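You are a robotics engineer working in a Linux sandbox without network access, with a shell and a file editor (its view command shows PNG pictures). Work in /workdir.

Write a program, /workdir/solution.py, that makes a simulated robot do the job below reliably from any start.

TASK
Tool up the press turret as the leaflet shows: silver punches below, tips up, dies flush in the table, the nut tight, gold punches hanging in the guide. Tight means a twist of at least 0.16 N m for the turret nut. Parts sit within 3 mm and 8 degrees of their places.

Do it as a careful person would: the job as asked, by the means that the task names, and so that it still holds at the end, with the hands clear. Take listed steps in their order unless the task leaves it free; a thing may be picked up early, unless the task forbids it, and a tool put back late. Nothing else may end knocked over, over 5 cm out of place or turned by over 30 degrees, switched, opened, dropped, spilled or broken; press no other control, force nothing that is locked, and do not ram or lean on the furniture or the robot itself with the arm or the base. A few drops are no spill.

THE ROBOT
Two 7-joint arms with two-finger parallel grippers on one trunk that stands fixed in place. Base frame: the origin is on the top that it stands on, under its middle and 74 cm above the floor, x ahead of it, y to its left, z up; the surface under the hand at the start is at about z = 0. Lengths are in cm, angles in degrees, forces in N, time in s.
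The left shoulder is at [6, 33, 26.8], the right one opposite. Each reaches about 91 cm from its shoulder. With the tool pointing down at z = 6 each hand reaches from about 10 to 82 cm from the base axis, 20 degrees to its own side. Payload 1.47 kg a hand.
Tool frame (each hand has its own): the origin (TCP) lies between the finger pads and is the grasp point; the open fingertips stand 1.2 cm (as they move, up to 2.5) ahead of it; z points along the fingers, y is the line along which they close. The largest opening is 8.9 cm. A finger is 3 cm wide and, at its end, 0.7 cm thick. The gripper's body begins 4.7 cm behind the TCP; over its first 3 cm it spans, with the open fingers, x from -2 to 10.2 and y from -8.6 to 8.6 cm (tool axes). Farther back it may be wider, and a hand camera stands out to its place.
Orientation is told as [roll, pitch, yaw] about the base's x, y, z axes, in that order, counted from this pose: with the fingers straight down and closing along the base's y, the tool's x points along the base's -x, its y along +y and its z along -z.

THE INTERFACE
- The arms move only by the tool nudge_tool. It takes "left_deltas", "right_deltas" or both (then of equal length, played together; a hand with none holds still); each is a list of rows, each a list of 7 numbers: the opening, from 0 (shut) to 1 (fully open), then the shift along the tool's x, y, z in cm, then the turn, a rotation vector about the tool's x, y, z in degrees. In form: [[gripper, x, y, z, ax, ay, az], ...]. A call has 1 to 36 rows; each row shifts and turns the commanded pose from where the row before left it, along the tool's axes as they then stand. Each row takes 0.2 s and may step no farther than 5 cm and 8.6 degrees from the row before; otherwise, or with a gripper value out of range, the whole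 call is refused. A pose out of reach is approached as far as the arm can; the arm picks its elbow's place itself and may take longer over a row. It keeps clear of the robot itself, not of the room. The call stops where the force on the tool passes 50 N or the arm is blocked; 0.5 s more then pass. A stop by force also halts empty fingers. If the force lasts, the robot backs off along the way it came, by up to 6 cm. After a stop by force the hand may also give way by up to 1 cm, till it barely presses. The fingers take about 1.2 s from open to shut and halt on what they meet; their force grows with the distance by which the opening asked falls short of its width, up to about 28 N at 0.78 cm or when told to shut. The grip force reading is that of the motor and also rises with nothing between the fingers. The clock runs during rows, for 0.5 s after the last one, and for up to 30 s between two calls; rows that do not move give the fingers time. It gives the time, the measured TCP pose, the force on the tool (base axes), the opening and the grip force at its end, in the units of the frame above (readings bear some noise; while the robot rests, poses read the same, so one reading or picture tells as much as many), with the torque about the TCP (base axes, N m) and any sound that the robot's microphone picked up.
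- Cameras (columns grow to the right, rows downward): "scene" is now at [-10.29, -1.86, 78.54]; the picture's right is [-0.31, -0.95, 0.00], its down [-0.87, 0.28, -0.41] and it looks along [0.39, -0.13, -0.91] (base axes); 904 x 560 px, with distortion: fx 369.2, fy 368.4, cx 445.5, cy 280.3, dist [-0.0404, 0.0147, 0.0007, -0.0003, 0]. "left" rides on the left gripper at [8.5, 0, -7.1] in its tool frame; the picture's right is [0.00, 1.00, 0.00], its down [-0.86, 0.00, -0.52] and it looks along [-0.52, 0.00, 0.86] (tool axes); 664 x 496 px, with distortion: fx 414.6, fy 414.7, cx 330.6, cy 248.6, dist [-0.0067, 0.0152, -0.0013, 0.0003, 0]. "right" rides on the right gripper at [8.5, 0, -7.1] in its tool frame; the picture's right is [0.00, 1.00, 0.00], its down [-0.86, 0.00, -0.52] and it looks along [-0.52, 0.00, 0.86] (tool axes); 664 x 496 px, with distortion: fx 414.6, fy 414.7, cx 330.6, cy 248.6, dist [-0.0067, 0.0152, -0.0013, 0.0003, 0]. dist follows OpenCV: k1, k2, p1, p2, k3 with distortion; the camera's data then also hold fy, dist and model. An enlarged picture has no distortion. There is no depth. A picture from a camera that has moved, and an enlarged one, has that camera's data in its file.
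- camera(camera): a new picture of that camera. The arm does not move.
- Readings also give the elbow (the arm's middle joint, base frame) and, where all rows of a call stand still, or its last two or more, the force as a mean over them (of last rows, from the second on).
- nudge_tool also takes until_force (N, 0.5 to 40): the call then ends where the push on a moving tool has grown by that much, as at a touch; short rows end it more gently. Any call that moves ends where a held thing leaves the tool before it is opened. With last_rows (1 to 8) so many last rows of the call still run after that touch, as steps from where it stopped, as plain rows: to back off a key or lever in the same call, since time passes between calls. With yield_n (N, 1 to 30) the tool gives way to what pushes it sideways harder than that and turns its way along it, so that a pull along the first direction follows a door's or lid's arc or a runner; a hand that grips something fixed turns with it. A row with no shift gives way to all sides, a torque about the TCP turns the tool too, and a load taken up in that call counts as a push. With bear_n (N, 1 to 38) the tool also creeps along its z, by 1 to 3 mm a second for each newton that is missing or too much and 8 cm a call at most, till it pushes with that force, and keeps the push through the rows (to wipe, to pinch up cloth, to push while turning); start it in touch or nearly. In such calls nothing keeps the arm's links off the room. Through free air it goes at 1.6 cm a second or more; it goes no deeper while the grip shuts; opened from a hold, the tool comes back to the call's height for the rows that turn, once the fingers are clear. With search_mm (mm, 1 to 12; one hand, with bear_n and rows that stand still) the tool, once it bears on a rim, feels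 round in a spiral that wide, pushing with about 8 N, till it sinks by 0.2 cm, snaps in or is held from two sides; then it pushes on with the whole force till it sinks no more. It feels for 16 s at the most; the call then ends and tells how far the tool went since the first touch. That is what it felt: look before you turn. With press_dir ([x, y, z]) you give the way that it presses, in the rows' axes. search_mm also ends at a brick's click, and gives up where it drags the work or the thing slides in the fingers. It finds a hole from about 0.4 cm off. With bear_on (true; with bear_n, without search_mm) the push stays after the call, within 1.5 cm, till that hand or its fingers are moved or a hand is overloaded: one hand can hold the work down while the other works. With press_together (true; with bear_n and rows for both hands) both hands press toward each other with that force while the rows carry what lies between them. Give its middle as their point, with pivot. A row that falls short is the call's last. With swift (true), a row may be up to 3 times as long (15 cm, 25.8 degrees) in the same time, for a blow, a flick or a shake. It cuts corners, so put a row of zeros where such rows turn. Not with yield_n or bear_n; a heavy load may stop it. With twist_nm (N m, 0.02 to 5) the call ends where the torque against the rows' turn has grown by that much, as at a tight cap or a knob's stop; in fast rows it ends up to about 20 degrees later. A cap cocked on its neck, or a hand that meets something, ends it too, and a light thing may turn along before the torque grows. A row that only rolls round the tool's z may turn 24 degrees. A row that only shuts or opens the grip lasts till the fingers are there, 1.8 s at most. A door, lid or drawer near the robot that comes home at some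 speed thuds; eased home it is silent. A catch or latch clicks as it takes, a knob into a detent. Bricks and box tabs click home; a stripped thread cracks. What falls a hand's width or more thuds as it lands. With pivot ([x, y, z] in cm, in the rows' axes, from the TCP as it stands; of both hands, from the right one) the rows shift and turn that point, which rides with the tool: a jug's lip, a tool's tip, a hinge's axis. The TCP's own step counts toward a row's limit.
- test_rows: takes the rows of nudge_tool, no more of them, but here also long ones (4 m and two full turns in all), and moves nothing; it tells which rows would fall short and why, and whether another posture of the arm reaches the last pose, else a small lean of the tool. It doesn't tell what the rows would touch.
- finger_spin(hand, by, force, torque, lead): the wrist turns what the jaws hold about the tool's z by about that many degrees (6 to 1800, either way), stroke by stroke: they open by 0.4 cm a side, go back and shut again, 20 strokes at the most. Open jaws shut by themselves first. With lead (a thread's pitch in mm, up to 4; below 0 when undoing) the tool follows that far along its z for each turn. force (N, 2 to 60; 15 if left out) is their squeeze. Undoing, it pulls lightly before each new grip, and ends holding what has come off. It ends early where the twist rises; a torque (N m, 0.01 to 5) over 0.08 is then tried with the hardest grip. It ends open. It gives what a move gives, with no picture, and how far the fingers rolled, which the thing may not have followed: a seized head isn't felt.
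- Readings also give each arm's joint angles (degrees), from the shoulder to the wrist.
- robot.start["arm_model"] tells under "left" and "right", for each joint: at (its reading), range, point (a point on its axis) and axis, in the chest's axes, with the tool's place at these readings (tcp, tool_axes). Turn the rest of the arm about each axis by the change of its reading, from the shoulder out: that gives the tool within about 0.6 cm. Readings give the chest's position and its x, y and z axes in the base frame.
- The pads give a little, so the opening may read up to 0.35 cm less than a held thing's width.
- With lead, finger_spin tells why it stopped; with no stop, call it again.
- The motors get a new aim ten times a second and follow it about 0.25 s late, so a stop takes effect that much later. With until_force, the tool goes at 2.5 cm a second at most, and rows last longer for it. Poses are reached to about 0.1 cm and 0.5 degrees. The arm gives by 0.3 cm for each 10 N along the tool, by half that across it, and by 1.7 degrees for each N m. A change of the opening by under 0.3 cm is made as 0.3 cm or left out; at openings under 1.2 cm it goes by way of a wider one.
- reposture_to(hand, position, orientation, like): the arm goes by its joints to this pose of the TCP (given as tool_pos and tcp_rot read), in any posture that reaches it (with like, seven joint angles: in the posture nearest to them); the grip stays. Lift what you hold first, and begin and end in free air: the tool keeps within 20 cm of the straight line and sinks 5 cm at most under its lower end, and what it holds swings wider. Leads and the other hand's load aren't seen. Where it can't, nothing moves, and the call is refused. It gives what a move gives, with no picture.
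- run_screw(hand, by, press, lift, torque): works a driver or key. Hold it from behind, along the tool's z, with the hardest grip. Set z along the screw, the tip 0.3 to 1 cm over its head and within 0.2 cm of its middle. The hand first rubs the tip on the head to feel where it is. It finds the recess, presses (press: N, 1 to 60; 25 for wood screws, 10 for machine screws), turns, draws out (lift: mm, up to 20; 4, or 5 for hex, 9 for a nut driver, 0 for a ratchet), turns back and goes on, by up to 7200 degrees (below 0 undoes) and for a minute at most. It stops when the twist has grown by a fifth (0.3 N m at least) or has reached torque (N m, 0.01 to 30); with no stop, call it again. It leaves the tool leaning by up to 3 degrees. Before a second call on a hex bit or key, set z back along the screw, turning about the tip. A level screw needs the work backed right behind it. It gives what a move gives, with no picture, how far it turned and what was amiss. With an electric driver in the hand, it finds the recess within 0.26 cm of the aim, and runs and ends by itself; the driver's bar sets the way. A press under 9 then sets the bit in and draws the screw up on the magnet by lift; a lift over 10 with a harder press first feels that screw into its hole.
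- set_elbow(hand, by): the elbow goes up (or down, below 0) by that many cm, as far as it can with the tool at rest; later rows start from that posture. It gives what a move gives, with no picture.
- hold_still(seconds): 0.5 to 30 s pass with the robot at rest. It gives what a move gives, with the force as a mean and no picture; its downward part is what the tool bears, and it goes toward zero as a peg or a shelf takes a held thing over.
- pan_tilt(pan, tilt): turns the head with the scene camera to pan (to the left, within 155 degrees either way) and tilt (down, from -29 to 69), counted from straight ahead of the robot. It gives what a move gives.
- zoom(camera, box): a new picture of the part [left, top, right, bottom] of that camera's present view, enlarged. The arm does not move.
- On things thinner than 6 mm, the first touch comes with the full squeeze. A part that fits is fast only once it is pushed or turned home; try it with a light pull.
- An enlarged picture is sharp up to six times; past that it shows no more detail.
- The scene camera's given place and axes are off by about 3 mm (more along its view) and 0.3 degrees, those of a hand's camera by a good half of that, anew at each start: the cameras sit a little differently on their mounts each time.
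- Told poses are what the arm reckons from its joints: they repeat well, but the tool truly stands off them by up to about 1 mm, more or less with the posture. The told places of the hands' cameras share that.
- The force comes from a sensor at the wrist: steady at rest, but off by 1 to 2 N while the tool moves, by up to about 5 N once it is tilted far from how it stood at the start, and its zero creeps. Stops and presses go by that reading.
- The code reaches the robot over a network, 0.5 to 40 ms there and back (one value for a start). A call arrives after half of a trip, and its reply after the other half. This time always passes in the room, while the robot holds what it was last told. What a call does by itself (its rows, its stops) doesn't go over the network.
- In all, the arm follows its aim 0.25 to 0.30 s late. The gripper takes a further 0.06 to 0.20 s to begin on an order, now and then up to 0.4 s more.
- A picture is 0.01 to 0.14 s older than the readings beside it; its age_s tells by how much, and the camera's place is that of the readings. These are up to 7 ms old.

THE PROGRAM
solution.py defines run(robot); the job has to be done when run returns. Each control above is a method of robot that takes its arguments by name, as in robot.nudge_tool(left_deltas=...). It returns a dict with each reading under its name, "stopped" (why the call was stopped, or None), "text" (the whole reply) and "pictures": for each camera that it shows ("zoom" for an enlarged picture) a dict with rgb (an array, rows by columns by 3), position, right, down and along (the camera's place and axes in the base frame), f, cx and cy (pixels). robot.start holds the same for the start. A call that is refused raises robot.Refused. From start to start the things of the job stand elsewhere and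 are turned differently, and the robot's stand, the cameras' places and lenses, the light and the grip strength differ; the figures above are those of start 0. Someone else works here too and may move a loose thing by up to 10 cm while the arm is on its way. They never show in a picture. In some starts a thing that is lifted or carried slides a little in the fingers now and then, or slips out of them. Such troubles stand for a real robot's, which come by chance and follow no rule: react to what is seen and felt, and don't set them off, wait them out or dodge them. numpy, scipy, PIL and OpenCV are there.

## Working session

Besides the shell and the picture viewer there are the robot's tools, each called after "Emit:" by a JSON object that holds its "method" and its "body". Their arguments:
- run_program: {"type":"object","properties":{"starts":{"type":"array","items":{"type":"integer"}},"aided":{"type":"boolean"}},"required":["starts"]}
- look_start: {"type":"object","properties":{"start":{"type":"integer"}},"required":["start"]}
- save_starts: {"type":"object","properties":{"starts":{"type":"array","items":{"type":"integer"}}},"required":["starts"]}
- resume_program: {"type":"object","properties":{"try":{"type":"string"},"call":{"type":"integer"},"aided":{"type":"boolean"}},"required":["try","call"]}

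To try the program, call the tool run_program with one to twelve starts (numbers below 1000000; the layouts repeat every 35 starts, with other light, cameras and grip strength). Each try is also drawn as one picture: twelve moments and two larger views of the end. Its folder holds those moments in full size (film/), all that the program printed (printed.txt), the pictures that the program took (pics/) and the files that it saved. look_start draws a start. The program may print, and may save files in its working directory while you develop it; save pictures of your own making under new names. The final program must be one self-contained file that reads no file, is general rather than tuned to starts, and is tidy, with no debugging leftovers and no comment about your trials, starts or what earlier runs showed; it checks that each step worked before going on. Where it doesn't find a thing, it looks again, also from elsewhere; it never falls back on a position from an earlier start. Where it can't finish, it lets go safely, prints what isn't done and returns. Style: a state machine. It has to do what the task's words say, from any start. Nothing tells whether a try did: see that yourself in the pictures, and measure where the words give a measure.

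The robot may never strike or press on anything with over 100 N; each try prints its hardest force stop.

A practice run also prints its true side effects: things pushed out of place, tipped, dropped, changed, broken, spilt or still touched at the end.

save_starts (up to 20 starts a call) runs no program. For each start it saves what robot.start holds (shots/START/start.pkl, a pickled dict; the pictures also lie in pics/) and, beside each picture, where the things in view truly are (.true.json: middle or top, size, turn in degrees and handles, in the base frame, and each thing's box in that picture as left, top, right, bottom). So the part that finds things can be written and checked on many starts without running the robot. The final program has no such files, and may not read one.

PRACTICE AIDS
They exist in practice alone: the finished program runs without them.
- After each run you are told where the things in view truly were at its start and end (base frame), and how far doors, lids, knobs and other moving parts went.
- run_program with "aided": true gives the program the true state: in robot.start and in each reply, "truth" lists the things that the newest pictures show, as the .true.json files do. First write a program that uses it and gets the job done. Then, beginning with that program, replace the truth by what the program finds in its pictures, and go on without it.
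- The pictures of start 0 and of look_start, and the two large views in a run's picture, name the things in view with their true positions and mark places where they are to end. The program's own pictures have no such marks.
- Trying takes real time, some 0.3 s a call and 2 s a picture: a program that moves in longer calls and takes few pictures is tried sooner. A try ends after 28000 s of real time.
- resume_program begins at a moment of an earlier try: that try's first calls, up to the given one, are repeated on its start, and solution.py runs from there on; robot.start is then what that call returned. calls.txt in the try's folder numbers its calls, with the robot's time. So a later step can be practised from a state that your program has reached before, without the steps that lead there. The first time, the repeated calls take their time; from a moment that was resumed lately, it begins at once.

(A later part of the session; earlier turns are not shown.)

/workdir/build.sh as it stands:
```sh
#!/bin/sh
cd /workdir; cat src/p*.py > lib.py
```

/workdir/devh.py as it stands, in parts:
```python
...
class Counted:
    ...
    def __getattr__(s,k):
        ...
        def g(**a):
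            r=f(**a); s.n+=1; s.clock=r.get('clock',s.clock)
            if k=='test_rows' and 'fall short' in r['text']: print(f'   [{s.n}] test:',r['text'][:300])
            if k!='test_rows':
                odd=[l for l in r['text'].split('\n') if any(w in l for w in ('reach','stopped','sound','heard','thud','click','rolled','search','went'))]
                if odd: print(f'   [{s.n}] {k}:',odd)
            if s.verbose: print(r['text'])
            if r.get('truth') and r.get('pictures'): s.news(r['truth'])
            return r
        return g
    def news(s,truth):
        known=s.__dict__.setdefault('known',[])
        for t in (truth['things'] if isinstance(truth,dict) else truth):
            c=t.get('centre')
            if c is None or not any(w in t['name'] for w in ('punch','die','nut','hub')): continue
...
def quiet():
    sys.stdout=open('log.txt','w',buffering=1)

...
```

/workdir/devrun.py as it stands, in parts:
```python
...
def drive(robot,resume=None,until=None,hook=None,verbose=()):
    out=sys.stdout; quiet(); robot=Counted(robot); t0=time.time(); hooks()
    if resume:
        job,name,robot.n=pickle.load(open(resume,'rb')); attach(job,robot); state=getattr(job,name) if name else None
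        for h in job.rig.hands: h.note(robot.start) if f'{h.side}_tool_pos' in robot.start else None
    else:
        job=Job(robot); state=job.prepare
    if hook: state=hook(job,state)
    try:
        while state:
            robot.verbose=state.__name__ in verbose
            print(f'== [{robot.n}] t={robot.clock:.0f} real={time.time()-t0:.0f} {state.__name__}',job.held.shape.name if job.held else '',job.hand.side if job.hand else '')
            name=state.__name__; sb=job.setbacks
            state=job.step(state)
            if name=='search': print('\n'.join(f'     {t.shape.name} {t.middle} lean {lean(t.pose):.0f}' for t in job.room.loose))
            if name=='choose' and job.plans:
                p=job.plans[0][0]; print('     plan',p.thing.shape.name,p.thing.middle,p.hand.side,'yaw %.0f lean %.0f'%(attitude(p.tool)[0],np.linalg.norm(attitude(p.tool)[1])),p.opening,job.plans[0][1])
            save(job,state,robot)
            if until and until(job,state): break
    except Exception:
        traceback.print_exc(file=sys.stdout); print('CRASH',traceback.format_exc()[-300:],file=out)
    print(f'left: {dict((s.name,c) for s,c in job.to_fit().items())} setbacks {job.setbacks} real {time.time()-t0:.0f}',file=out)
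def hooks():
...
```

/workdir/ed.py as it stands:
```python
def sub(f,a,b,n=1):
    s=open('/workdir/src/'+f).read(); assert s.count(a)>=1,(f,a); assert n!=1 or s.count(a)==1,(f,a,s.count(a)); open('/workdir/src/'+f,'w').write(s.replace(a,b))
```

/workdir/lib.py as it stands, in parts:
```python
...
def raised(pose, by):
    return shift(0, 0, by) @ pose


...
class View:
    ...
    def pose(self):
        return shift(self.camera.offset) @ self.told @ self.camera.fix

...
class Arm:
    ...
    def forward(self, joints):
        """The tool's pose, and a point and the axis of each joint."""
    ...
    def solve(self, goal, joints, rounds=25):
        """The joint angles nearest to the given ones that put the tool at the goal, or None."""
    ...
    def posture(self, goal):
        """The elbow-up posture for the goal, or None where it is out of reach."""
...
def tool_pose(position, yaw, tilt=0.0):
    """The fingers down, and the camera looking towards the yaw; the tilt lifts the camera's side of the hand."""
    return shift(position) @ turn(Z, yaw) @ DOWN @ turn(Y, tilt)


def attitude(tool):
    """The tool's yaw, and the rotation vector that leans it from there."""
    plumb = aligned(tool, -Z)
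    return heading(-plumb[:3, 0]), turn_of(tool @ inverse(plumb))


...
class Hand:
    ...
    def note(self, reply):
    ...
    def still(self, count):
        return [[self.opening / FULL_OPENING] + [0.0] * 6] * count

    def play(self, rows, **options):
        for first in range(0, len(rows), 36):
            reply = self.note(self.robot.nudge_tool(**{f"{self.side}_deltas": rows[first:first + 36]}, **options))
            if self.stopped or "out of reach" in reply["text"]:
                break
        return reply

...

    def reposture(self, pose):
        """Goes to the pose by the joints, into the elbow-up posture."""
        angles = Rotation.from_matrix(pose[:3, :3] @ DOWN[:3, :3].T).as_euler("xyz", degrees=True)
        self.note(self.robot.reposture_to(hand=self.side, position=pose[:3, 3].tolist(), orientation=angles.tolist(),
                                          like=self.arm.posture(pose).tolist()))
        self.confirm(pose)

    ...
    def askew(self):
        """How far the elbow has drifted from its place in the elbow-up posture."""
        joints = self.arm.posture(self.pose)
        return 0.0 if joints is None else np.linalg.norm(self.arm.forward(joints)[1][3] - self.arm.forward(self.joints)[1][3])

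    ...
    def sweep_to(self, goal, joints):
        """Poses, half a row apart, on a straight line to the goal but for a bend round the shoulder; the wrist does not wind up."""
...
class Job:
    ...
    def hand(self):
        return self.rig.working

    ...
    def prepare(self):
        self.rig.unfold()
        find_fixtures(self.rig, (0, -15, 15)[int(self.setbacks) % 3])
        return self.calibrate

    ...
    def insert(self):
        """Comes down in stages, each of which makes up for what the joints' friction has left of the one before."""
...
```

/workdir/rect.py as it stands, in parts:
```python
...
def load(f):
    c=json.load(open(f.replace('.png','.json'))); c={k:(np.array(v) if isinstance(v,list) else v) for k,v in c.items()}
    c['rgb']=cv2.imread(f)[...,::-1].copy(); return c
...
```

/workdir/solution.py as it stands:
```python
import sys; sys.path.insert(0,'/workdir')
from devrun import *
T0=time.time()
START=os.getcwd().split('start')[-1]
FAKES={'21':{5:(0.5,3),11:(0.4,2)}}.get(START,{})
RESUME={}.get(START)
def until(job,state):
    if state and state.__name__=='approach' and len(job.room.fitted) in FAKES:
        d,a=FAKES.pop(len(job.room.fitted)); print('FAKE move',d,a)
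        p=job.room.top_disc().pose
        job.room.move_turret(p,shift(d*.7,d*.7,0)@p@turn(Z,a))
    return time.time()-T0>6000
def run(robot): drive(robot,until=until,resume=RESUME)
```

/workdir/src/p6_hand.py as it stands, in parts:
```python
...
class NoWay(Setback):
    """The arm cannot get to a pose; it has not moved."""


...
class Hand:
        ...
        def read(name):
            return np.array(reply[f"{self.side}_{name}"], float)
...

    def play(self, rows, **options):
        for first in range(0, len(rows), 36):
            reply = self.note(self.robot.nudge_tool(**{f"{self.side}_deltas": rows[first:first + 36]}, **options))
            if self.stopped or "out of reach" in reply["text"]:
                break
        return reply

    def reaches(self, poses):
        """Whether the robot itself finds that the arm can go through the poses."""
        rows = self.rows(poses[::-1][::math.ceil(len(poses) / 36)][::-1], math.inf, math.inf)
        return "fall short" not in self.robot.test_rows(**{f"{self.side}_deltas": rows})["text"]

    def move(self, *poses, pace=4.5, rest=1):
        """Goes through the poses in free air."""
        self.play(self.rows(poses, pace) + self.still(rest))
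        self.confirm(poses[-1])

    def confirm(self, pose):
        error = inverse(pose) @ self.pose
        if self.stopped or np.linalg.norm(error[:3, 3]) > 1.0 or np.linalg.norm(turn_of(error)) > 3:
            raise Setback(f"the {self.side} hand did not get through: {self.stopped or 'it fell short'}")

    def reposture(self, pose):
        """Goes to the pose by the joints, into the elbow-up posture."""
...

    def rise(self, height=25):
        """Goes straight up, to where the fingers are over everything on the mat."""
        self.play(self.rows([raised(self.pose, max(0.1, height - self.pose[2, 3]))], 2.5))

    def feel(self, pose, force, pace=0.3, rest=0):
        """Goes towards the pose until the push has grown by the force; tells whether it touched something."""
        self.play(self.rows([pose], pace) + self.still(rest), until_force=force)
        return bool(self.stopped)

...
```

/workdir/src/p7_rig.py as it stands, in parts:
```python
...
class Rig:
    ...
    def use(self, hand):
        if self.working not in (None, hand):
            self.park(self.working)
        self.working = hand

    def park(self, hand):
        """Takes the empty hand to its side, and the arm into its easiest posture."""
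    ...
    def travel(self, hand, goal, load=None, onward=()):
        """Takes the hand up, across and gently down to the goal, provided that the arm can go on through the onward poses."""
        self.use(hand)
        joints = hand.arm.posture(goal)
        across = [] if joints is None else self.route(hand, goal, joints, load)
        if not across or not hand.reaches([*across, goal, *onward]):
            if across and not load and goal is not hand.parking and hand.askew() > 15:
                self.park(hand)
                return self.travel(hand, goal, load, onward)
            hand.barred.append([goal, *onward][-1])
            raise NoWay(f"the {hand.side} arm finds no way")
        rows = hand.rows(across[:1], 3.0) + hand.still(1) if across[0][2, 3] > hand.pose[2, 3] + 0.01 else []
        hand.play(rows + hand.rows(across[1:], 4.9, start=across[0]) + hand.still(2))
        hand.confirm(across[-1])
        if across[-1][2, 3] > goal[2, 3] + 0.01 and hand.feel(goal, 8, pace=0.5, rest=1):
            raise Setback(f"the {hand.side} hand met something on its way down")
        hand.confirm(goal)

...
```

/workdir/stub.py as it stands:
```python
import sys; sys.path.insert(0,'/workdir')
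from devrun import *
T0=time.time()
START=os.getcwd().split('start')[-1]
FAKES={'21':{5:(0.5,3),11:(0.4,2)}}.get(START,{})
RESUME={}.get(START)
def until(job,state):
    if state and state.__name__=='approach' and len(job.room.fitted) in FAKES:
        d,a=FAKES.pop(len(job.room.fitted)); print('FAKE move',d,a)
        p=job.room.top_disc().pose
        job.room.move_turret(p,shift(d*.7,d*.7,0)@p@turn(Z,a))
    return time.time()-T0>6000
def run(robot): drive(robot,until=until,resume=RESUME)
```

```bash
cd /workdir && sed -n 186,214p runs/037_start27/log.txt | cut -c1-200; sed -n 458,480p runs/037_start27/log.txt | cut -c1-260; cat > t60.py <<'EOF'
import sys,glob,pickle; sys.path.insert(0,'/workdir')
from devrun import *
run=sys.argv[1]; lo,hi=int(sys.argv[2]),int(sys.argv[3])
for f in sorted(glob.glob(f'runs/{run}/state_*.pkl')):
    n=int(f[-8:-4])
    if not lo<=n<=hi: continue
    job,name,_=pickle.load(open(f,'rb'))
    print(n,name,job.hand and job.hand.side)
    for h in job.rig.hands:
        p=h.arm.forward(h.joints)[1]
        print('    ',h.side,'tcp',h.pose[:3,3],'J',h.joints.round(0),'elbow',p[3].round(0),'wrist',p[5].round(0),'askew %.0f'%h.askew())
print([ (h.arm.shoulder,h.parking[:3,3]) for h in job.rig.hands])
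print(job.rig.hands[0].arm.limits, job.rig.hands[0].arm.points)
EOF
python3 t60.py 037_start27 215 294
```

```text
      feel [216] at [ 25.83 -13.18  29.  ] err [ 0.02  0.   -0.05] F [-0.3 -0.1 -4.9] T [-0.01 -0.08 -0.01] w 3.29 
== [216] t=398 real=713 line_up die table left
      TRUTH [217] die table [25.6, -13.0, 24.6] tilt 1 yaw 127.0
      fit in_fingers die table: [ 25.54 -12.98  21.06] lean 0.4 yaw -161.6 score 0.70/0.00 moved [ 0.07 -0.12  0.14] [0.13 0.01 0.11]
== [217] t=398 real=714 insert die table left
      feel [221] at [ 25.69 -13.1   16.2 ] err [-0.05 -0.04  0.21] F [-0.7 -3.  -4.5] T [-0.04 -0.09 -0.02] w 3.29 
      feel [222] at [ 25.71 -13.12  15.22] err [-0.03 -0.06  0.03] F [-1.2 -3.  -4.2] T [-0.17  0.   -0.02] w 3.29 
== [222] t=410 real=746 release die table left
      grip [223] at [ 25.77 -13.02  15.18] err  F [-0.4 -0.1  0.3] T [ 0.   -0.08 -0.02] w 4.05 
== [224] t=413 real=751 check  left
      TRUTH [225] die table [25.5, -13.0, 10.2] tilt 0 yaw 126.0
      TRUTH [225] turret die [44.3, 18.6, 1.3] tilt 21 yaw -100.0
      best over_seat die table: [ 25.46 -12.99   6.68] lean 0.1 score 0.55/0.00
== [225] t=413 real=752 choose  left
     plan die [43.8  18.49  1.52] left yaw -159 lean 38 4.4 None
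== [225] t=413 real=752 approach  left
      feel [228] at [45.29 19.1   9.68] err [0.   0.04 0.08] F [-0.4 -0.1  0.5] T [ 0.05 -0.01  0.01] w 4.35 
== [228] t=421 real=759 sight  left
      best sight die: [43.89 18.48  0.63] lean 30.3 score 0.40/0.57
== [229] t=421 real=760 take  left
      feel [231] at [45.81 19.1   3.42] err [-0.    0.08 -0.1 ] F [-0.5  0.   0.4] T [ 0.04 -0.02  0.  ] w 4.35 
      settle [232] at [45.78 18.97  3.53] err [-0.03 -0.05  0.01] F [-0.2 -0.1  0.4] T [ 0.05  0.01 -0.01] w 4.35 
      grip [233] at [45.78 18.96  3.53] err  F [-0.2 -0.1  0.5] T [ 0.05  0.   -0.01] w 2.39 
== [234] t=428 real=769 carry die left
      feel [237] at [ 21.78 -14.13  14.74] err [ 0.06 -0.06  0.05] F [-0.3  0.   0. ] T [-0.01 -0.06  0.  ] w 2.36 
== [237] t=442 real=793 line_up die left
      TRUTH [238] turret die [22.1, -14.2, 11.9] tilt 11 yaw 76.0
      fit in_fingers die: [ 21.99 -14.08  11.12] lean 0.3 yaw 17.2 score 0.28/0.17 moved [-0.05  0.   -0.13] [-0.17 -0.04 -0.  ]
      best in_fingers die: [ 21.72 -14.17  11.23] lean 11.0 score 0.69/0.69
      best sight upper punch: [ 25.8  -33.91   0.8 ] lean 0.0 score 0.65/0.22
== [591] t=1134 real=2055 take  left
      feel [593] at [ 25.68 -33.95   9.07] err [-0.12 -0.04  0.1 ] F [-0.7 -0.5  0.4] T [ 0.05 -0.13  0.  ] w 3.88 
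      settle [595] at [ 25.86 -33.94   8.99] err [ 0.06 -0.03  0.02] F [-0.7 -0.4  0.2] T [ 0.05 -0.11  0.  ] w 3.88 
      grip [596] at [ 25.86 -33.94   8.99] err  F [-0.8 -0.2  0.6] T [ 0.07 -0.12  0.  ] w 1.88 
   [597] nudge_tool: ['stopped in row 3 (left hand): the held thing left the tool; the commanded pose is now the measured one']
take: the left hand did not get through: stopped in row 3 (left hand): the held thing left the tool; the commanded pose is now the measured one
== [597] t=1142 real=2068 recover upper punch left
      grip [598] at [ 25.83 -33.92  10.47] err  F [-0.8 -0.4  0.2] T [ 0.04 -0.14  0.01] w 0.0 
   [599] nudge_tool: ['left hand out of reach, approached as far as the arm can: row 5 (row 5: the arm is stretched; short by 2.3 cm and 0.0 degrees)']
== [599] t=1145 real=2072 search  left
      feel [605] at [ 41.49 -43.92  31.28] err [ 0.05  0.   -0.07] F [-1.  -1.2 -0.7] T [ 0.16 -0.17  0.08] w 8.87 
      TRUTH [607] upper punch [23.7, -36.2, 1.6] tilt 86 yaw -51.0
   [614] nudge_tool: ['left hand out of reach, approached as far as the arm can: row 5 (row 5: the arm would meet the other arm; short by 1.3 cm and 2.0 degrees)']
search: the left hand did not get through: it fell short

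== [614] t=1174 real=2104 recover  left
== [615] t=1175 real=2105 search  left
      feel [621] at [ 21.25 -39.1   31.31] err [ 0.07 -0.01 -0.04] F [-1.5 -1.1  1.1] T [ 0.19 -0.26 -0.02] w 8.87 
      fit survey mat: [ 30.  -12.9   0.8] lean 0.0 yaw 0.0 score 0.88/0.00 moved [-0.02  0.02  0.  ] [-0.   -0.   -0.04]
      fit follow_turret punch guide: [ 25.61 -12.95  13.74] lean 0.0 yaw -161.9 score 0.51/0.00 moved [ 0.12 -0.06 -0.06] [0.02 0.   0.05]
      feel [658] at [ 19.61 -34.49  27.03] err [ 0.01  0.04 -0.01] F [-1.2 -0.8  0.4] T [ 0.11 -0.17 -0.05] w 8.87 
      examine [ 23.76 -36.08   1.63] -> ('upper punch', array([ 23.74, -36.1 ,   1.6 ]), 87)
216 line_up left
     left tcp [ 25.83 -13.18  29.  ] J [-66. -21. 119.  90.  21.  89.  11.] elbow [ 5. 19. 53.] wrist [ 24. -10.  55.] askew 7
     right tcp [ 22.77 -60.05  38.72] J [-58. -29.  -0. 118.   0.  91.  -0.] elbow [  1. -25.  55.] wrist [ 19. -54.  63.] askew 0
217 insert left
     left tcp [ 25.83 -13.17  28.96] J [-66. -21. 119.  90.  21.  89.  11.] elbow [ 5. 19. 53.] wrist [ 24. -10.  55.] askew 7
     right tcp [ 22.77 -60.05  38.72] J [-58. -29.  -0. 118.   0.  91.  -0.] elbow [  1. -25.  55.] wrist [ 19. -54.  63.] askew 0
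222 release left
     left tcp [ 25.71 -13.12  15.22] J [-66. -27. 124. 106.  27.  70.   6.] elbow [ 3. 17. 51.] wrist [ 24. -10.  41.] askew 9
     right tcp [ 22.77 -60.05  38.72] J [-58. -29.  -0. 118.   0.  91.  -0.] elbow [  1. -25.  55.] wrist [ 19. -54.  63.] askew 0
224 check left
     left tcp [ 25.81 -12.98  21.2 ] J [-65. -23. 121. 101.  23.  77.   9.] elbow [ 4. 19. 53.] wrist [ 24. -10.  47.] askew 8
     right tcp [ 22.77 -60.05  38.72] J [-58. -29.  -0. 118.   0.  91.  -0.] elbow [  1. -25.  55.] wrist [ 19. -54.  63.] askew 0
225 approach left
     left tcp [ 25.82 -12.96  21.19] J [-65. -23. 121. 101.  23.  77.   9.] elbow [ 4. 19. 53.] wrist [ 24. -10.  47.] askew 8
     right tcp [ 22.77 -60.05  38.72] J [-58. -29.  -0. 118.   0.  91.  -0.] elbow [  1. -25.  55.] wrist [ 19. -54.  63.] askew 0
228 sight left
     left tcp [45.29 19.1   9.68] J [-122.  -42.  121.  104.   44.   97.    2.] elbow [21. 17. 47.] wrist [54. 22. 34.] askew 14
     right tcp [ 22.77 -60.05  38.72] J [-58. -29.  -0. 118.   0.  91.  -0.] elbow [  1. -25.  55.] wrist [ 19. -54.  63.] askew 0
229 take left
     left tcp [45.26 19.11  9.7 ] J [-122.  -42.  121.  104.   44.   97.    2.] elbow [21. 17. 47.] wrist [54. 22. 34.] askew 14
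     right tcp [ 22.77 -60.05  38.72] J [-58. -29.  -0. 118.   0.  91.  -0.] elbow [  1. -25.  55.] wrist [ 19. -54.  63.] askew 0
234 carry left
     left tcp [45.81 18.95  5.04] J [-123.  -48.  124.  104.   46.   92.    1.] elbow [23. 16. 44.] wrist [54. 21. 29.] askew 15
     right tcp [ 22.77 -60.05  38.72] J [-58. -29.  -0. 118.   0.  91.  -0.] elbow [  1. -25.  55.] wrist [ 19. -54.  63.] askew 0
237 line_up left
     left tcp [ 21.78 -14.13  14.74] J [-67. -14. 139. 118.   4.  52. -93.] elbow [ 5. 22. 54.] wrist [17. -8. 39.] askew 4
     right tcp [ 22.77 -60.05  38.72] J [-58. -29.  -0. 118.   0.  91.  -0.] elbow [  1. -25.  55.] wrist [ 19. -54.  63.] askew 0
238 insert left
     left tcp [ 21.83 -14.14  14.75] J [-67. -14. 139. 118.   4.  52. -93.] elbow [ 5. 22. 54.] wrist [17. -8. 39.] askew 4
     right tcp [ 22.77 -60.05  38.72] J [-58. -29.  -0. 118.   0.  91.  -0.] elbow [  1. -25.  55.] wrist [ 19. -54.  63.] askew 0
243 line_up left
     left tcp [ 21.39 -14.28  14.71] J [ -36.  -38.  105.  114.   24.   59. -104.] elbow [-6. 18. 49.] wrist [ 11. -11.  38.] askew 16
     right tcp [ 22.77 -60.05  38.72] J [-58. -29.  -0. 118.   0.  91.  -0.] elbow [  1. -25.  55.] wrist [ 19. -54.  63.] askew 0
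244 insert left
     left tcp [ 21.37 -14.26  14.74] J [ -36.  -38.  105.  114.   24.   59. -104.] elbow [-6. 18. 49.] wrist [ 11. -11.  38.] askew 16
     right tcp [ 22.77 -60.05  38.72] J [-58. -29.  -0. 118.   0.  91.  -0.] elbow [  1. -25.  55.] wrist [ 19. -54.  63.] askew 0
249 line_up left
     left tcp [ 21.31 -14.27  14.71] J [ -37.  -38.  105.  114.   24.   60. -104.] elbow [-6. 17. 49.] wrist [ 11. -11.  38.] askew 16
     right tcp [ 22.77 -60.05  38.72] J [-58. -29.  -0. 118.   0.  91.  -0.] elbow [  1. -25.  55.] wrist [ 19. -54.  63.] askew 0
250 insert left
     left tcp [ 21.33 -14.3   14.68] J [ -37.  -38.  105.  114.   24.   60. -104.] elbow [-6. 17. 49.] wrist [ 11. -11.  38.] askew 16
     right tcp [ 22.77 -60.05  38.72] J [-58. -29.  -0. 118.   0.  91.  -0.] elbow [  1. -25.  55.] wrist [ 19. -54.  63.] askew 0
253 recover left
     left tcp [ 21.36 -14.41  14.48] J [ -37.  -38.  106.  113.   24.   59. -104.] elbow [-6. 17. 49.] wrist [ 11. -11.  38.] askew 16
     right tcp [ 22.77 -60.05  38.72] J [-58. -29.  -0. 118.   0.  91.  -0.] elbow [  1. -25.  55.] wrist [ 19. -54.  63.] askew 0
256 set_aside left
     left tcp [ 21.36 -14.37  15.08] J [ -37.  -38.  105.  113.   23.   60. -104.] elbow [-6. 18. 49.] wrist [ 11. -11.  39.] askew 16
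     right tcp [ 22.77 -60.05  38.72] J [-58. -29.  -0. 118.   0.  91.  -0.] elbow [  1. -25.  55.] wrist [ 19. -54.  63.] askew 0
279 recover left
     left tcp [ 21.28 -14.36  20.46] J [ -34.  -34.  100.  109.   19.   67. -103.] elbow [-5. 19. 50.] wrist [ 11. -11.  44.] askew 15
     right tcp [ 22.77 -60.05  38.72] J [-58. -29.  -0. 118.   0.  91.  -0.] elbow [  1. -25.  55.] wrist [ 19. -54.  63.] askew 0
280 search left
     left tcp [ 21.23 -14.31  24.96] J [ -32.  -33.   96.  104.   17.   73. -103.] elbow [-5. 20. 51.] wrist [ 11. -11.  48.] askew 14
     right tcp [ 22.77 -60.05  38.72] J [-58. -29.  -0. 118.   0.  91.  -0.] elbow [  1. -25.  55.] wrist [ 19. -54.  63.] askew 0
293 recover right
     left tcp [23.11 59.98 38.89] J [-74. -30.  11. 118.   6.  92.  -6.] elbow [ 4. 23. 55.] wrist [20. 53. 64.] askew 4
     right tcp [ 23.96 -40.73  31.27] J [-112. -114.   34.  140.   34.  117.   28.] elbow [20. -8. 19.] wrist [ 30. -23.  49.] askew 52
294 search right
     left tcp [23.11 59.98 38.89] J [-74. -30.  11. 118.   6.  92.  -6.] elbow [ 4. 23. 55.] wrist [20. 53. 64.] askew 4
     right tcp [ 23.89 -40.74  31.34] J [-111. -113.   34.  140.   33.  116.   29.] elbow [19. -7. 19.] wrist [ 30. -23.  49.] askew 52
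[(array([ 6.01, 33.01, 26.79]), array([23.01, 60.01, 38.79])), (array([  6.01, -32.99,  26.79]), array([ 23.01, -59.99,  38.79]))]
[[-175.  175.]
 [-116.  118.]
 [-175.  175.]
 [  -3.  181.]
 [-175.  175.]
 [ -95.  178.]
 [-175.  175.]] [[ 6.01 33.01 26.79]
 [ 6.01 33.01 26.79]
 [-0.4  38.64 54.82]
 [ 3.01 34.95 56.34]
 [26.56  9.68 62.66]
 [26.56  9.68 62.66]
 [31.78  4.17 52.96]]
```

```bash
cd /workdir && cat > t61.py <<'EOF'
import sys,glob,pickle; sys.path.insert(0,'/workdir')
from devrun import *
def ld(run,n): return pickle.load(open(f'runs/{run}/state_{n:04d}.pkl','rb'))[0]
def sim(arm,j,poses,w=25,W=np.ones(7)):
    for goal in poses:
        for _ in range(6):
            pose,points,axes=arm.forward(j)
            e=np.r_[goal[:3,3]-pose[:3,3], w*cv2.Rodrigues(goal[:3,:3]@pose[:3,:3].T)[0].ravel()]
            J=np.c_[np.cross(axes,pose[:3,3]-points),w*axes].T
            j=j+np.degrees(W*(J.T@np.linalg.solve((J*W)@J.T+0.5*np.eye(6),e)))
        print('   ',j.round(0),arm.forward(j)[1][3].round(0))
    return j
a,b=ld('037_start27',280),ld('037_start27',293)
h=a.rig.hands[1]; goal=b.rig.hands[1].pose
print(attitude(goal), h.arm.posture(goal))
sim(h.arm,h.joints,h.sweep_to(goal,h.arm.posture(goal))[::3])
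print(b.rig.hands[1].joints)
# statistics
rows=[]
for f in glob.glob('runs/03[5-7]_*/state_*.pkl'):
    job,name,n=pickle.load(open(f,'rb'))
    h=job.hand
    if h: rows.append((h.askew(),h.arm.forward(h.joints)[1][3][2],abs(h.joints[2]),f,name))
A=np.array([r[:3] for r in rows]); print(len(A),np.percentile(A,[1,5,25,50,75,95,99],axis=0))
for r in sorted(rows,key=lambda r:r[1])[:12]: print(r)
EOF
python3 t61.py
```

```text
(60.5, array([-27.42,  15.51,   0.  ])) [  5.42 -46.43   2.94 142.93 -23.23 102.3  125.37]
    [-58. -29.  -0. 118.   0.  91.  -0.] [  1. -25.  55.]
    [-60. -35.   4. 124.  -1.  89.  12.] [  0. -22.  54.]
    [-61. -40.   9. 129.  -1.  87.  22.] [ -0. -19.  53.]
    [-63. -46.  14. 134.  -0.  87.  32.] [ -1. -17.  51.]
    [-64. -51.  18. 138.   1.  86.  41.] [ -1. -15.  49.]
    [-64. -55.  24. 140.   2.  86.  49.] [ -1. -13.  48.]
    [-65. -59.  29. 142.   4.  87.  57.] [ -1. -11.  46.]
    [-64. -64.  34. 143.   6.  89.  64.] [ -2. -10.  43.]
    [-64. -70.  38. 144.   8.  92.  71.] [-3. -8. 41.]
[-112.3 -113.8   33.7  140.1   33.7  116.8   27.7]
1970 [[  0.28  35.91   5.67]
 [  1.05  40.45  15.  ]
 [  4.62  47.23  37.6 ]
 [  8.9   51.81  62.4 ]
 [ 13.66  54.78 114.17]
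 [ 22.66  56.21 141.95]
 [ 28.62  56.41 153.89]]
(np.float64(51.9083527641828), np.float64(18.9594287010431), np.float64(33.7), 'runs/037_start27/state_0293.pkl', 'recover')
(np.float64(51.56273870536827), np.float64(19.385651153346522), np.float64(34.2), 'runs/037_start27/state_0294.pkl', 'search')
(np.float64(8.372274820729107), np.float64(33.499217006778366), np.float64(112.7), 'runs/035_start16/state_0478.pkl', 'carry')
(np.float64(7.3485665430543365), np.float64(33.660935182160415), np.float64(119.8), 'runs/037_start26/state_0465.pkl', 'carry')
(np.float64(19.64536912807429), np.float64(33.878947129113456), np.float64(114.1), 'runs/035_start9/state_0310.pkl', 'carry')
(np.float64(6.888277220267473), np.float64(34.44005753407595), np.float64(40.7), 'runs/035_start10/state_0352.pkl', 'set_aside')
(np.float64(3.978324628611972), np.float64(34.69171355604359), np.float64(154.1), 'runs/037_start27/state_0599.pkl', 'search')
(np.float64(6.605800167203913), np.float64(34.730890022681365), np.float64(112.2), 'runs/035_start16/state_0474.pkl', 'take')
(np.float64(6.63841766366902), np.float64(34.730890022681365), np.float64(112.2), 'runs/035_start16/state_0473.pkl', 'sight')
(np.float64(6.149957597045835), np.float64(35.03056934846525), np.float64(119.4), 'runs/037_start26/state_0461.pkl', 'take')
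(np.float64(6.175912813122315), np.float64(35.03056934846525), np.float64(119.4), 'runs/037_start26/state_0460.pkl', 'sight')
(np.float64(3.0761566243691694), np.float64(35.054693500629504), np.float64(32.4), 'runs/036_start19/state_1238.pkl', 'carry')
```

```bash
cd /workdir && cat > probe3.py <<'EOF'
import sys; sys.path.insert(0,'/workdir')
from devrun import *
def run(robot):
    quiet(); robot=Counted(robot)
    job=Job(robot); job.prepare(); rig=job.rig
    h=rig.hands[1]
    def show(tag,r=None): print(tag,h.pose[:3,3],'J',h.joints.round(0),'elbow',h.arm.forward(h.joints)[1][3].round(0),'askew %.0f'%h.askew(),'t %.1f'%robot.clock, h.stopped or '')
    goal=tool_pose(np.array([23.7,-40.7,38.7]),60,31)
    print('nominal',h.arm.posture(goal))
    for chunk in (1,4,36):
        h.reposture(h.parking); show('park')
        rows=h.rows(h.sweep_to(goal,h.arm.posture(goal))[::2],4.9); print(len(rows),'rows')
        print(robot.test_rows(right_deltas=rows)['text'])
        for k in range(0,len(rows),chunk):
            h.play(rows[k:k+chunk]); show(f' c{chunk} {k}')
            if h.arm.forward(h.joints)[1][3][2]<30: break
        for by in (5,40,40):
            try:
                r=h.note(robot.set_elbow(hand='right',by=by)); show(f' elbow {by}')
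                if chunk==1: print(r['text'])
            except robot.Refused as e: print('refused',e)
        h.play(h.still(5)); show(' still')
        h.play(h.rows([raised(h.pose,-3)],0.5)); show(' down')
        h.play(h.rows([raised(h.pose,3)],0.5)); show(' up')
    # with corrections
    h.reposture(h.parking); show('park')
    rows=h.rows(h.sweep_to(goal,h.arm.posture(goal))[::2],4.9)
    for k in range(0,len(rows),3):
        h.play(rows[k:k+3]); show(f' k {k}')
        if h.askew()>4:
            h.note(robot.set_elbow(hand='right',by=20)); show('   fix')
    h.reposture(h.parking); show('park')
    h.reposture(goal); show('reposture')
    h.play(h.rows([raised(h.pose,-7)],0.5)); show(' down')
EOF
cp probe3.py solution.py
```

```text
(no output)
```

Emit:
{"method": "run_program", "body": {"starts": [27], "aided": true}}

```text
start 27: the program ran to its end; ended at 88 s after 63 calls; force stops 0; side effects: none; picture: runs/038_start27/film.png
truly, at the start (base frame, cm): die table middle [40.1, -26.5, 4.4], turned -23.0 degrees; punch guide middle [37.4, -40.2, 2.6], turned -90.0 degrees; lower punch middle [20.8, -4.7, 4.2], turned -176.0 degrees; turret die middle [24.0, 11.0, 1.7], turned 91.0 degrees; upper punch middle [27.5, -21.2, 4.2], turned 46.0 degrees; lower punch middle [34.4, -14.9, 4.2], turned 83.0 degrees; turret die middle [38.2, -5.8, 1.7], turned 1.0 degrees; upper punch middle [22.6, -23.3, 4.2], turned -16.0 degrees; lower punch middle [38.9, 24.3, 3.4], turned 140.0 degrees; turret die middle [39.6, -11.8, 1.7], turned 115.0 degrees; lower punch middle [32.9, 10.0, 4.2], turned 131.0 degrees; turret die middle [43.8, 18.6, 1.4], turned -100.0 degrees; upper punch middle [19.6, -27.9, 4.2], turned -54.0 degrees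; lower punch middle [32.8, 14.9, 4.2], turned 24.0 degrees; turret die middle [24.3, 5.1, 1.7], turned 126.0 degrees; turret nut middle [37.2, 0.6, 1.7], turned -84.0 degrees
truly, at the end (base frame, cm): die table middle [40.1, -26.5, 4.4], turned -23.0 degrees; punch guide middle [37.4, -40.2, 2.6], turned -90.0 degrees; lower punch middle [20.8, -4.7, 4.2], turned -176.0 degrees; turret die middle [24.0, 11.0, 1.7], turned 91.0 degrees; upper punch middle [27.5, -21.2, 4.2], turned 46.0 degrees; lower punch middle [34.4, -14.9, 4.2], turned 83.0 degrees; turret die middle [38.2, -5.8, 1.7], turned 1.0 degrees; upper punch middle [22.6, -23.3, 4.2], turned -16.0 degrees; lower punch middle [38.9, 24.3, 3.4], turned 140.0 degrees; turret die middle [39.6, -11.8, 1.7], turned 115.0 degrees; upper punch middle [25.9, -34.0, 4.2], turned -98.0 degrees; lower punch middle [32.9, 10.0, 4.2], turned 131.0 degrees; turret die middle [43.8, 18.6, 1.4], turned -100.0 degrees; upper punch middle [19.6, -27.9, 4.2], turned -54.0 degrees; lower punch middle [32.8, 14.9, 4.2], turned 24.0 degrees; turret die middle [24.3, 5.1, 1.7], turned 126.0 degrees
```

```bash
cd /workdir && cat $(ls -d runs/*_start27 | tail -1)/log.txt | cut -c1-220
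```

```text
      TRUTH [6] die table [40.1, -26.5, 4.4] tilt 0 yaw -23.0
      TRUTH [6] punch guide [37.4, -40.2, 2.6] tilt 0 yaw -90.0
      TRUTH [6] lower punch [20.8, -4.7, 4.2] tilt 0 yaw -176.0
      TRUTH [6] turret die [24.0, 11.0, 1.7] tilt 0 yaw 91.0
      TRUTH [6] upper punch [27.5, -21.2, 4.2] tilt 0 yaw 46.0
      TRUTH [6] lower punch [34.4, -14.9, 4.2] tilt 0 yaw 83.0
      TRUTH [6] turret die [38.2, -5.8, 1.7] tilt 0 yaw 1.0
      TRUTH [6] upper punch [22.6, -23.3, 4.2] tilt 0 yaw -16.0
      TRUTH [6] lower punch [38.9, 24.3, 3.4] tilt 0 yaw 140.0
      TRUTH [6] turret die [39.6, -11.8, 1.7] tilt 0 yaw 115.0
      TRUTH [6] upper punch [25.9, -34.0, 4.2] tilt 0 yaw -98.0
      TRUTH [6] lower punch [32.9, 10.0, 4.2] tilt 0 yaw 131.0
      TRUTH [6] turret die [43.8, 18.6, 1.4] tilt 32 yaw -100.0
      TRUTH [6] upper punch [19.6, -27.9, 4.2] tilt 0 yaw -54.0
      TRUTH [6] lower punch [32.8, 14.9, 4.2] tilt 0 yaw 24.0
      TRUTH [6] turret die [24.3, 5.1, 1.7] tilt 0 yaw 126.0
nominal [  5.81 -43.84   2.89 129.4  -24.03 112.48 121.85]
park [ 23.07 -60.02  38.79] J [-58. -29.   0. 118.   0.  91.   0.] elbow [  1. -25.  55.] askew 0 t 14.3 
14 rows
every row is in reach
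 c1 0 [ 23.07 -60.02  38.79] J [-58. -29.   0. 118.   0.  91.   0.] elbow [  1. -25.  55.] askew 0 t 15.1 
 c1 1 [ 23.05 -58.55  38.56] J [-59. -33.   3. 121.  -1.  91.   8.] elbow [  0. -23.  54.] askew 1 t 15.9 
 c1 2 [ 23.01 -57.09  38.33] J [-60. -36.   6. 124.  -1.  90.  16.] elbow [ -0. -21.  54.] askew 2 t 16.6 
 c1 3 [ 23.14 -55.58  38.15] J [-61. -39.   9. 126.  -1.  90.  23.] elbow [ -0. -20.  53.] askew 4 t 17.4 
 c1 4 [ 23.05 -54.28  38.02] J [-62. -42.  12. 128.  -1.  90.  29.] elbow [ -1. -18.  52.] askew 6 t 18.1 
 c1 5 [ 23.1  -52.73  38.01] J [-63. -46.  14. 130.  -1.  90.  35.] elbow [ -1. -17.  51.] askew 8 t 18.9 
 c1 6 [ 23.13 -51.24  37.94] J [-64. -49.  17. 131.  -1.  91.  41.] elbow [ -1. -16.  50.] askew 10 t 19.6 
 c1 7 [ 23.22 -49.87  37.97] J [-65. -52.  20. 132.   0.  92.  45.] elbow [ -1. -14.  49.] askew 13 t 20.4 
 c1 8 [ 23.89 -48.53  37.95] J [-66. -54.  24. 132.   1.  92.  50.] elbow [ -1. -13.  48.] askew 16 t 21.1 
 c1 9 [ 24.22 -47.06  38.1 ] J [-66. -57.  26. 132.   2.  94.  55.] elbow [ -1. -12.  47.] askew 19 t 21.9 
 c1 10 [ 24.4  -45.53  38.13] J [-67. -60.  29. 133.   2.  95.  59.] elbow [ -1. -11.  46.] askew 22 t 22.7 
 c1 11 [ 24.37 -43.84  38.3 ] J [-67. -63.  32. 132.   3.  97.  64.] elbow [ -1. -10.  44.] askew 25 t 23.4 
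 c1 12 [ 24.12 -42.26  38.46] J [-67. -66.  34. 132.   3.  99.  67.] elbow [-1. -9. 43.] askew 27 t 24.2 
 c1 13 [ 23.59 -40.62  38.61] J [-68. -70.  35. 132.   4. 101.  70.] elbow [-1. -8. 41.] askew 30 t 24.9 
 elbow 5 [ 23.61 -40.64  38.71] J [-49. -58.  30. 132.  -6. 102.  87.] elbow [ -7. -14.  46.] askew 21 t 26.0 
clock: 26.0
left_tool_pos: [22.96, 60.01, 38.77]
left_tcp_rot: [0.3, -0.1, -122.0]
left_contact_force: [0.0, 0.2, 0.1]
left_ft_torque: [-0.03, 0.0, 0.0]
left_width: 8.87
left_finger_force: 0.1
left_joint angles: [-57.5, -29.3, -0.4, 118.0, 0.1, 91.4, 0.2]
left_elbow: [0.7, 24.8, 54.9]
right_tool_pos: [23.61, -40.64, 38.71]
right_tcp_rot: [0.0, 31.0, 60.2]
right_contact_force: [-0.1, -0.8, 0.4]
right_ft_torque: [0.14, -0.02, -0.03]
right_width: 8.87
right_finger_force: 0.1
right_joint angles: [-48.7, -58.2, 30.2, 131.8, -5.8, 101.5, 87.1]
right_elbow: [-6.89, -14.3, 46.12]
chest position: [0.01, 0.01, 26.79]
chest axes: [[1.0, 0.0, 0.0], [0.0, 1.0, 0.0], [0.0, 0.0, 1.0]]
head pan, tilt: [-0.1, 58.1]
   [25] set_elbow: ['right hand out of reach, approached as far as the arm can: row 1']
 elbow 40 [ 23.61 -40.67  38.7 ] J [-12. -46.  13. 130. -19. 108. 112.] elbow [-11. -28.  51.] askew 6 t 27.4 
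clock: 27.4
left_tool_pos: [22.96, 60.0, 38.77]
left_tcp_rot: [0.3, -0.1, -122.0]
left_contact_force: [-0.1, 0.1, 0.1]
left_ft_torque: [-0.01, -0.01, 0.0]
left_width: 8.87
left_finger_force: 0.0
left_joint angles: [-57.5, -29.3, -0.4, 118.0, 0.1, 91.4, 0.2]
left_elbow: [0.7, 24.8, 54.9]
right_tool_pos: [23.61, -40.67, 38.7]
right_tcp_rot: [-0.1, 31.0, 60.2]
right_contact_force: [-0.2, -0.7, 0.1]
right_ft_torque: [0.1, -0.02, -0.01]
right_width: 8.87
right_finger_force: 0.1
right_joint angles: [-11.9, -46.1, 12.8, 130.5, -19.4, 108.0, 111.8]
right_elbow: [-10.91, -28.19, 50.8]
right hand out of reach, approached as far as the arm can: row 1
chest position: [0.01, 0.01, 26.79]
chest axes: [[1.0, 0.0, 0.0], [0.0, 1.0, 0.0], [0.0, 0.0, 1.0]]
head pan, tilt: [-0.1, 58.1]
   [26] set_elbow: ['right hand out of reach, approached as far as the arm can: row 1']
 elbow 40 [ 23.61 -40.65  38.69] J [ -1. -44.   7. 130. -22. 111. 118.] elbow [-11. -32.  51.] askew 2 t 28.4 
clock: 28.4
left_tool_pos: [22.96, 60.02, 38.77]
left_tcp_rot: [0.3, -0.1, -122.0]
left_contact_force: [0.0, 0.0, 0.1]
left_ft_torque: [-0.01, 0.0, -0.01]
left_width: 8.87
left_finger_force: 0.1
left_joint angles: [-57.5, -29.2, -0.4, 118.0, 0.1, 91.4, 0.2]
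left_elbow: [0.7, 24.8, 54.9]
right_tool_pos: [23.61, -40.65, 38.69]
right_tcp_rot: [0.0, 31.0, 60.2]
right_contact_force: [-0.2, -0.7, 0.5]
right_ft_torque: [0.12, -0.04, -0.01]
right_width: 8.87
right_finger_force: 0.0
right_joint angles: [-0.8, -44.5, 6.7, 129.9, -22.4, 110.8, 118.0]
right_elbow: [-10.78, -32.1, 51.28]
right hand out of reach, approached as far as the arm can: row 1
chest position: [0.01, 0.01, 26.79]
chest axes: [[1.0, 0.0, 0.0], [0.0, 1.0, 0.0], [0.0, 0.0, 1.0]]
head pan, tilt: [-0.1, 58.1]
 still [ 23.6  -40.65  38.69] J [ -1. -44.   7. 130. -22. 111. 118.] elbow [-11. -32.  51.] askew 2 t 30.0 
 down [ 23.62 -40.67  35.66] J [  0. -46.   6. 136. -22. 107. 120.] elbow [-11. -33.  51.] askew 2 t 31.7 
 up [ 23.61 -40.67  38.68] J [ -0. -45.   7. 130. -22. 111. 118.] elbow [-11. -32.  51.] askew 2 t 33.5 
park [ 23.01 -59.99  38.79] J [-58. -29.   0. 118.  -0.  92.   0.] elbow [  1. -25.  55.] askew 0 t 36.5 
14 rows
every row is in reach
 c4 0 [ 23.13 -55.67  38.17] J [-61. -39.   9. 126.  -1.  90.  23.] elbow [ -0. -20.  53.] askew 4 t 37.9 
 c4 4 [ 23.29 -49.81  37.86] J [-65. -52.  20. 132.   0.  92.  45.] elbow [ -1. -14.  49.] askew 13 t 39.3 
 c4 8 [ 24.42 -43.84  38.3 ] J [-67. -63.  32. 132.   3.  97.  64.] elbow [ -1. -10.  44.] askew 25 t 40.6 
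 c4 12 [ 23.62 -40.71  38.64] J [-68. -70.  35. 132.   4. 101.  70.] elbow [-1. -8. 41.] askew 30 t 41.6 
 elbow 5 [ 23.61 -40.74  38.66] J [-49. -58.  30. 132.  -6. 101.  87.] elbow [ -7. -14.  46.] askew 21 t 42.7 
   [37] set_elbow: ['right hand out of reach, approached as far as the arm can: row 1']
 elbow 40 [ 23.63 -40.73  38.66] J [-12. -46.  13. 131. -20. 108. 112.] elbow [-11. -28.  51.] askew 6 t 44.1 
   [38] set_elbow: ['right hand out of reach, approached as far as the arm can: row 1']
 elbow 40 [ 23.62 -40.71  38.67] J [ -1. -45.   7. 130. -22. 110. 118.] elbow [-11. -32.  51.] askew 2 t 45.1 
 still [ 23.62 -40.71  38.66] J [ -1. -45.   7. 130. -22. 110. 118.] elbow [-11. -32.  51.] askew 2 t 46.7 
 down [ 23.63 -40.74  35.6 ] J [  0. -46.   6. 136. -22. 107. 120.] elbow [-12. -33.  51.] askew 2 t 48.4 
 up [ 23.66 -40.71  38.64] J [ -0. -45.   6. 130. -23. 110. 118.] elbow [-11. -32.  51.] askew 2 t 50.2 
park [ 23.01 -60.02  38.81] J [-58. -29.   0. 118.   0.  92.   0.] elbow [  1. -25.  55.] askew 0 t 53.2 
14 rows
every row is in reach
 c36 0 [ 23.65 -40.61  38.62] J [-68. -70.  35. 132.   4. 101.  70.] elbow [-1. -8. 41.] askew 31 t 56.6 
 elbow 5 [ 23.64 -40.64  38.64] J [-49. -58.  30. 132.  -6. 101.  87.] elbow [ -7. -14.  46.] askew 21 t 57.7 
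   [46] set_elbow: ['right hand out of reach, approached as far as the arm can: row 1']
 elbow 40 [ 23.64 -40.68  38.64] J [-12. -46.  13. 131. -20. 108. 112.] elbow [-11. -28.  51.] askew 6 t 59.1 
   [47] set_elbow: ['right hand out of reach, approached as far as the arm can: row 1']
 elbow 40 [ 23.63 -40.65  38.64] J [ -1. -45.   7. 130. -22. 111. 118.] elbow [-11. -32.  51.] askew 2 t 60.1 
 still [ 23.63 -40.65  38.64] J [ -1. -45.   7. 130. -22. 111. 118.] elbow [-11. -32.  51.] askew 2 t 61.7 
 down [ 23.64 -40.68  35.59] J [  0. -46.   6. 136. -22. 107. 120.] elbow [-11. -33.  51.] askew 2 t 63.4 
 up [ 23.63 -40.68  38.64] J [ -0. -45.   7. 130. -23. 111. 118.] elbow [-11. -32.  51.] askew 2 t 65.2 
park [ 22.94 -60.    38.81] J [-58. -29.  -0. 118.   0.  92.   0.] elbow [  1. -25.  55.] askew 0 t 68.2 
 k 0 [ 23.1  -57.05  38.34] J [-60. -36.   6. 124.  -1.  90.  16.] elbow [ -0. -21.  54.] askew 2 t 69.4 
 k 3 [ 23.17 -52.76  37.98] J [-63. -45.  14. 130.  -1.  91.  35.] elbow [ -1. -17.  51.] askew 8 t 70.5 
   [54] set_elbow: ['right hand out of reach, approached as far as the arm can: row 1']
   fix [ 23.18 -52.74  37.95] J [-53. -44.   9. 130.  -6.  91.  41.] elbow [ -3. -19.  51.] askew 4 t 71.6 
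 k 6 [ 23.97 -48.54  37.86] J [-55. -51.  19. 132.  -4.  92.  58.] elbow [ -4. -16.  49.] askew 12 t 72.7 
   [56] set_elbow: ['right hand out of reach, approached as far as the arm can: row 1']
   fix [ 23.96 -48.57  37.95] J [-29. -46.   5. 132. -16.  96.  73.] elbow [ -9. -24.  51.] askew 2 t 74.0 
 k 9 [ 24.54 -43.83  38.19] J [-32. -49.  17. 132. -14.  99.  89.] elbow [ -9. -22.  50.] askew 10 t 75.1 
   [58] set_elbow: ['right hand out of reach, approached as far as the arm can: row 1']
   fix [ 24.56 -43.86  38.21] J [-24. -47.  12. 132. -17. 101.  94.] elbow [-10. -25.  50.] askew 6 t 76.1 
 k 12 [ 23.75 -40.63  38.58] J [-26. -49.  20. 131. -15. 105. 104.] elbow [-10. -23.  50.] askew 11 t 77.0 
   [60] set_elbow: ['right hand out of reach, approached as far as the arm can: row 1']
   fix [ 23.77 -40.66  38.59] J [ -3. -44.   8. 130. -22. 110. 118.] elbow [-11. -32.  51.] askew 3 t 78.2 
park [ 22.97 -60.05  38.8 ] J [-58. -29.  -0. 118.   0.  91.   0.] elbow [  1. -25.  55.] askew 0 t 81.2 
reposture [ 23.67 -40.69  38.71] J [  4. -44.   4. 129. -24. 112. 121.] elbow [-11. -34.  52.] askew 1 t 84.3 
 down [ 23.71 -40.62  31.69] J [  4. -47.   4. 142. -22. 103. 125.] elbow [-12. -34.  51.] askew 0 t 87.7 
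```

```bash
cd /workdir && cat > /tmp/e.py <<'EOF'
import sys; sys.path.insert(0,'/workdir')
from ed import sub
sub('p6_hand.py','''    def play(self, rows, **options):
        for first in range(0, len(rows), 36):
            reply = self.note(self.robot.nudge_tool(**{f"{self.side}_deltas": rows[first:first + 36]}, **options))
            if self.stopped or "out of reach" in reply["text"]:
                break
        return reply
''','''    def play(self, rows, **options):
        """Tells whether all the rows have run."""
        for first in range(0, len(rows), 36):
            reply = self.note(self.robot.nudge_tool(**{f"{self.side}_deltas": rows[first:first + 36]}, **options))
            if self.stopped or "out of reach" in reply["text"]:
                return False
        return True

    def cross(self, rows):
        """Goes a long way in short stages, as the elbow swings aside and down when it is left to itself."""
        for first in range(0, len(rows), 4):
            if not self.play(rows[first:first + 4]):
                break
            self.lift_elbow()
            if self.stopped:
                break

    def lift_elbow(self):
        for _ in range(2):
            if self.askew() > 5:
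                with contextlib.suppress(self.robot.Refused):
                    self.note(self.robot.set_elbow(hand=self.side, by=20))
''')
sub('p7_rig.py','''        self.use(hand)
        joints = hand.arm.posture(goal)
''','''        self.use(hand)
        hand.lift_elbow()
        if not load and goal is not hand.parking and (abs(hand.joints[2]) > 90 or hand.askew() > 15):
            self.park(hand)
        joints = hand.arm.posture(goal)
''')
sub('p7_rig.py','''            if across and not load and goal is not hand.parking and hand.askew() > 15:
                self.park(hand)
                return self.travel(hand, goal, load, onward)
''','')
sub('p7_rig.py','''        rows = hand.rows(across[:1], 3.0) + hand.still(1) if across[0][2, 3] > hand.pose[2, 3] + 0.01 else []
        hand.play(rows + hand.rows(across[1:], 4.9, start=across[0]) + hand.still(2))
''','''        if across[0][2, 3] > hand.pose[2, 3] + 0.01:
            hand.move(across[0], pace=3.0)
        hand.cross(hand.rows(across[1:], 4.9) + hand.still(1))
''')
sub('p6_hand.py','"""The arm cannot get to a pose; it has not moved."""','"""The arm cannot get to a pose; it has not set out."""')
EOF
python3 /tmp/e.py && grep -n "= *\(self\.\|hand\.\)*play(\|= hand.play\|return .*\.play" src/*.py; sed -n '/def travel/,/def effort/p' src/p7_rig.py
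```

```text
    def travel(self, hand, goal, load=None, onward=()):
        """Takes the hand up, across and gently down to the goal, provided that the arm can go on through the onward poses."""
        self.use(hand)
        hand.lift_elbow()
        if not load and goal is not hand.parking and (abs(hand.joints[2]) > 90 or hand.askew() > 15):
            self.park(hand)
        joints = hand.arm.posture(goal)
        across = [] if joints is None else self.route(hand, goal, joints, load)
        if not across or not hand.reaches([*across, goal, *onward]):
            hand.barred.append([goal, *onward][-1])
            raise NoWay(f"the {hand.side} arm finds no way")
        if across[0][2, 3] > hand.pose[2, 3] + 0.01:
            hand.move(across[0], pace=3.0)
        hand.cross(hand.rows(across[1:], 4.9) + hand.still(1))
        hand.confirm(across[-1])
        if across[-1][2, 3] > goal[2, 3] + 0.01 and hand.feel(goal, 8, pace=0.5, rest=1):
            raise Setback(f"the {hand.side} hand met something on its way down")
        hand.confirm(goal)

    def effort(self, hand, pose, obstacles):
```

```bash
cd /workdir && cat > /tmp/e.py <<'EOF'
import sys; sys.path.insert(0,'/workdir')
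from ed import sub
s=open('/workdir/src/p6_hand.py').read()
a=s.index('    def cross(self'); b=s.index('    def reaches(self')
s=s[:a]+s[b:]
open('/workdir/src/p6_hand.py','w').write(s)
sub('p6_hand.py','''    def rise(self, height=25):''','''    def lift_elbow(self):
        for _ in range(2):
            if self.askew() > 5:
                pose = self.pose
                with contextlib.suppress(self.robot.Refused):
                    self.note(self.robot.set_elbow(hand=self.side, by=20))
                    self.confirm(pose)

    def cross(self, poses):
        """Goes a long way in short stages, since the elbow swings aside and down when it is left to itself."""
        rows = self.rows(poses, 4.9)
        for first in range(0, len(rows), 4):
            if not self.play(rows[first:first + 4] + self.still(1)):
                break
            self.lift_elbow()
        self.confirm(poses[-1])

    def rise(self, height=25):''')
sub('p7_rig.py','''        hand.cross(hand.rows(across[1:], 4.9) + hand.still(1))
        hand.confirm(across[-1])
        if across[-1][2, 3] > goal[2, 3] + 0.01 and hand.feel(goal, 8, pace=0.5, rest=1):
''','''        hand.cross(across[1:])
        if hand.feel(goal, 8, pace=0.5, rest=1):
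''')
s=open('/workdir/devh.py').read()
s=s.replace("""            if s.verbose: print(r['text'])
""","""            if s.verbose: print(r['text'])
            st=s.__dict__.setdefault('stats',{'low':99})
            st[k]=st.get(k,0)+1
            for side in ('left','right'):
                z=r.get(side+'_elbow',[0,0,99])[2]
                if z<min(st['low'],33): print(f'   [{s.n}] LOW ELBOW',side,r[side+'_elbow'])
                st['low']=min(st['low'],z)
""")
s=s.replace("""            if k!='test_rows':
""","""            if k not in('test_rows','set_elbow'):
""")
open('/workdir/devh.py','w').write(s)
s=open('/workdir/devrun.py').read()
s=s.replace("""real {time.time()-t0:.0f}',file=out)""","""real {time.time()-t0:.0f} {robot.stats}',file=out)""")
open('/workdir/devrun.py','w').write(s)
EOF
python3 /tmp/e.py && ./build.sh && python3 -c "import lib" && sed -i "s/^FAKES=.*/FAKES={}/" stub.py && cp stub.py solution.py && mkdir -p bak/src_10 && cp src/* bak/src_10/
```

```text
(no output)
```

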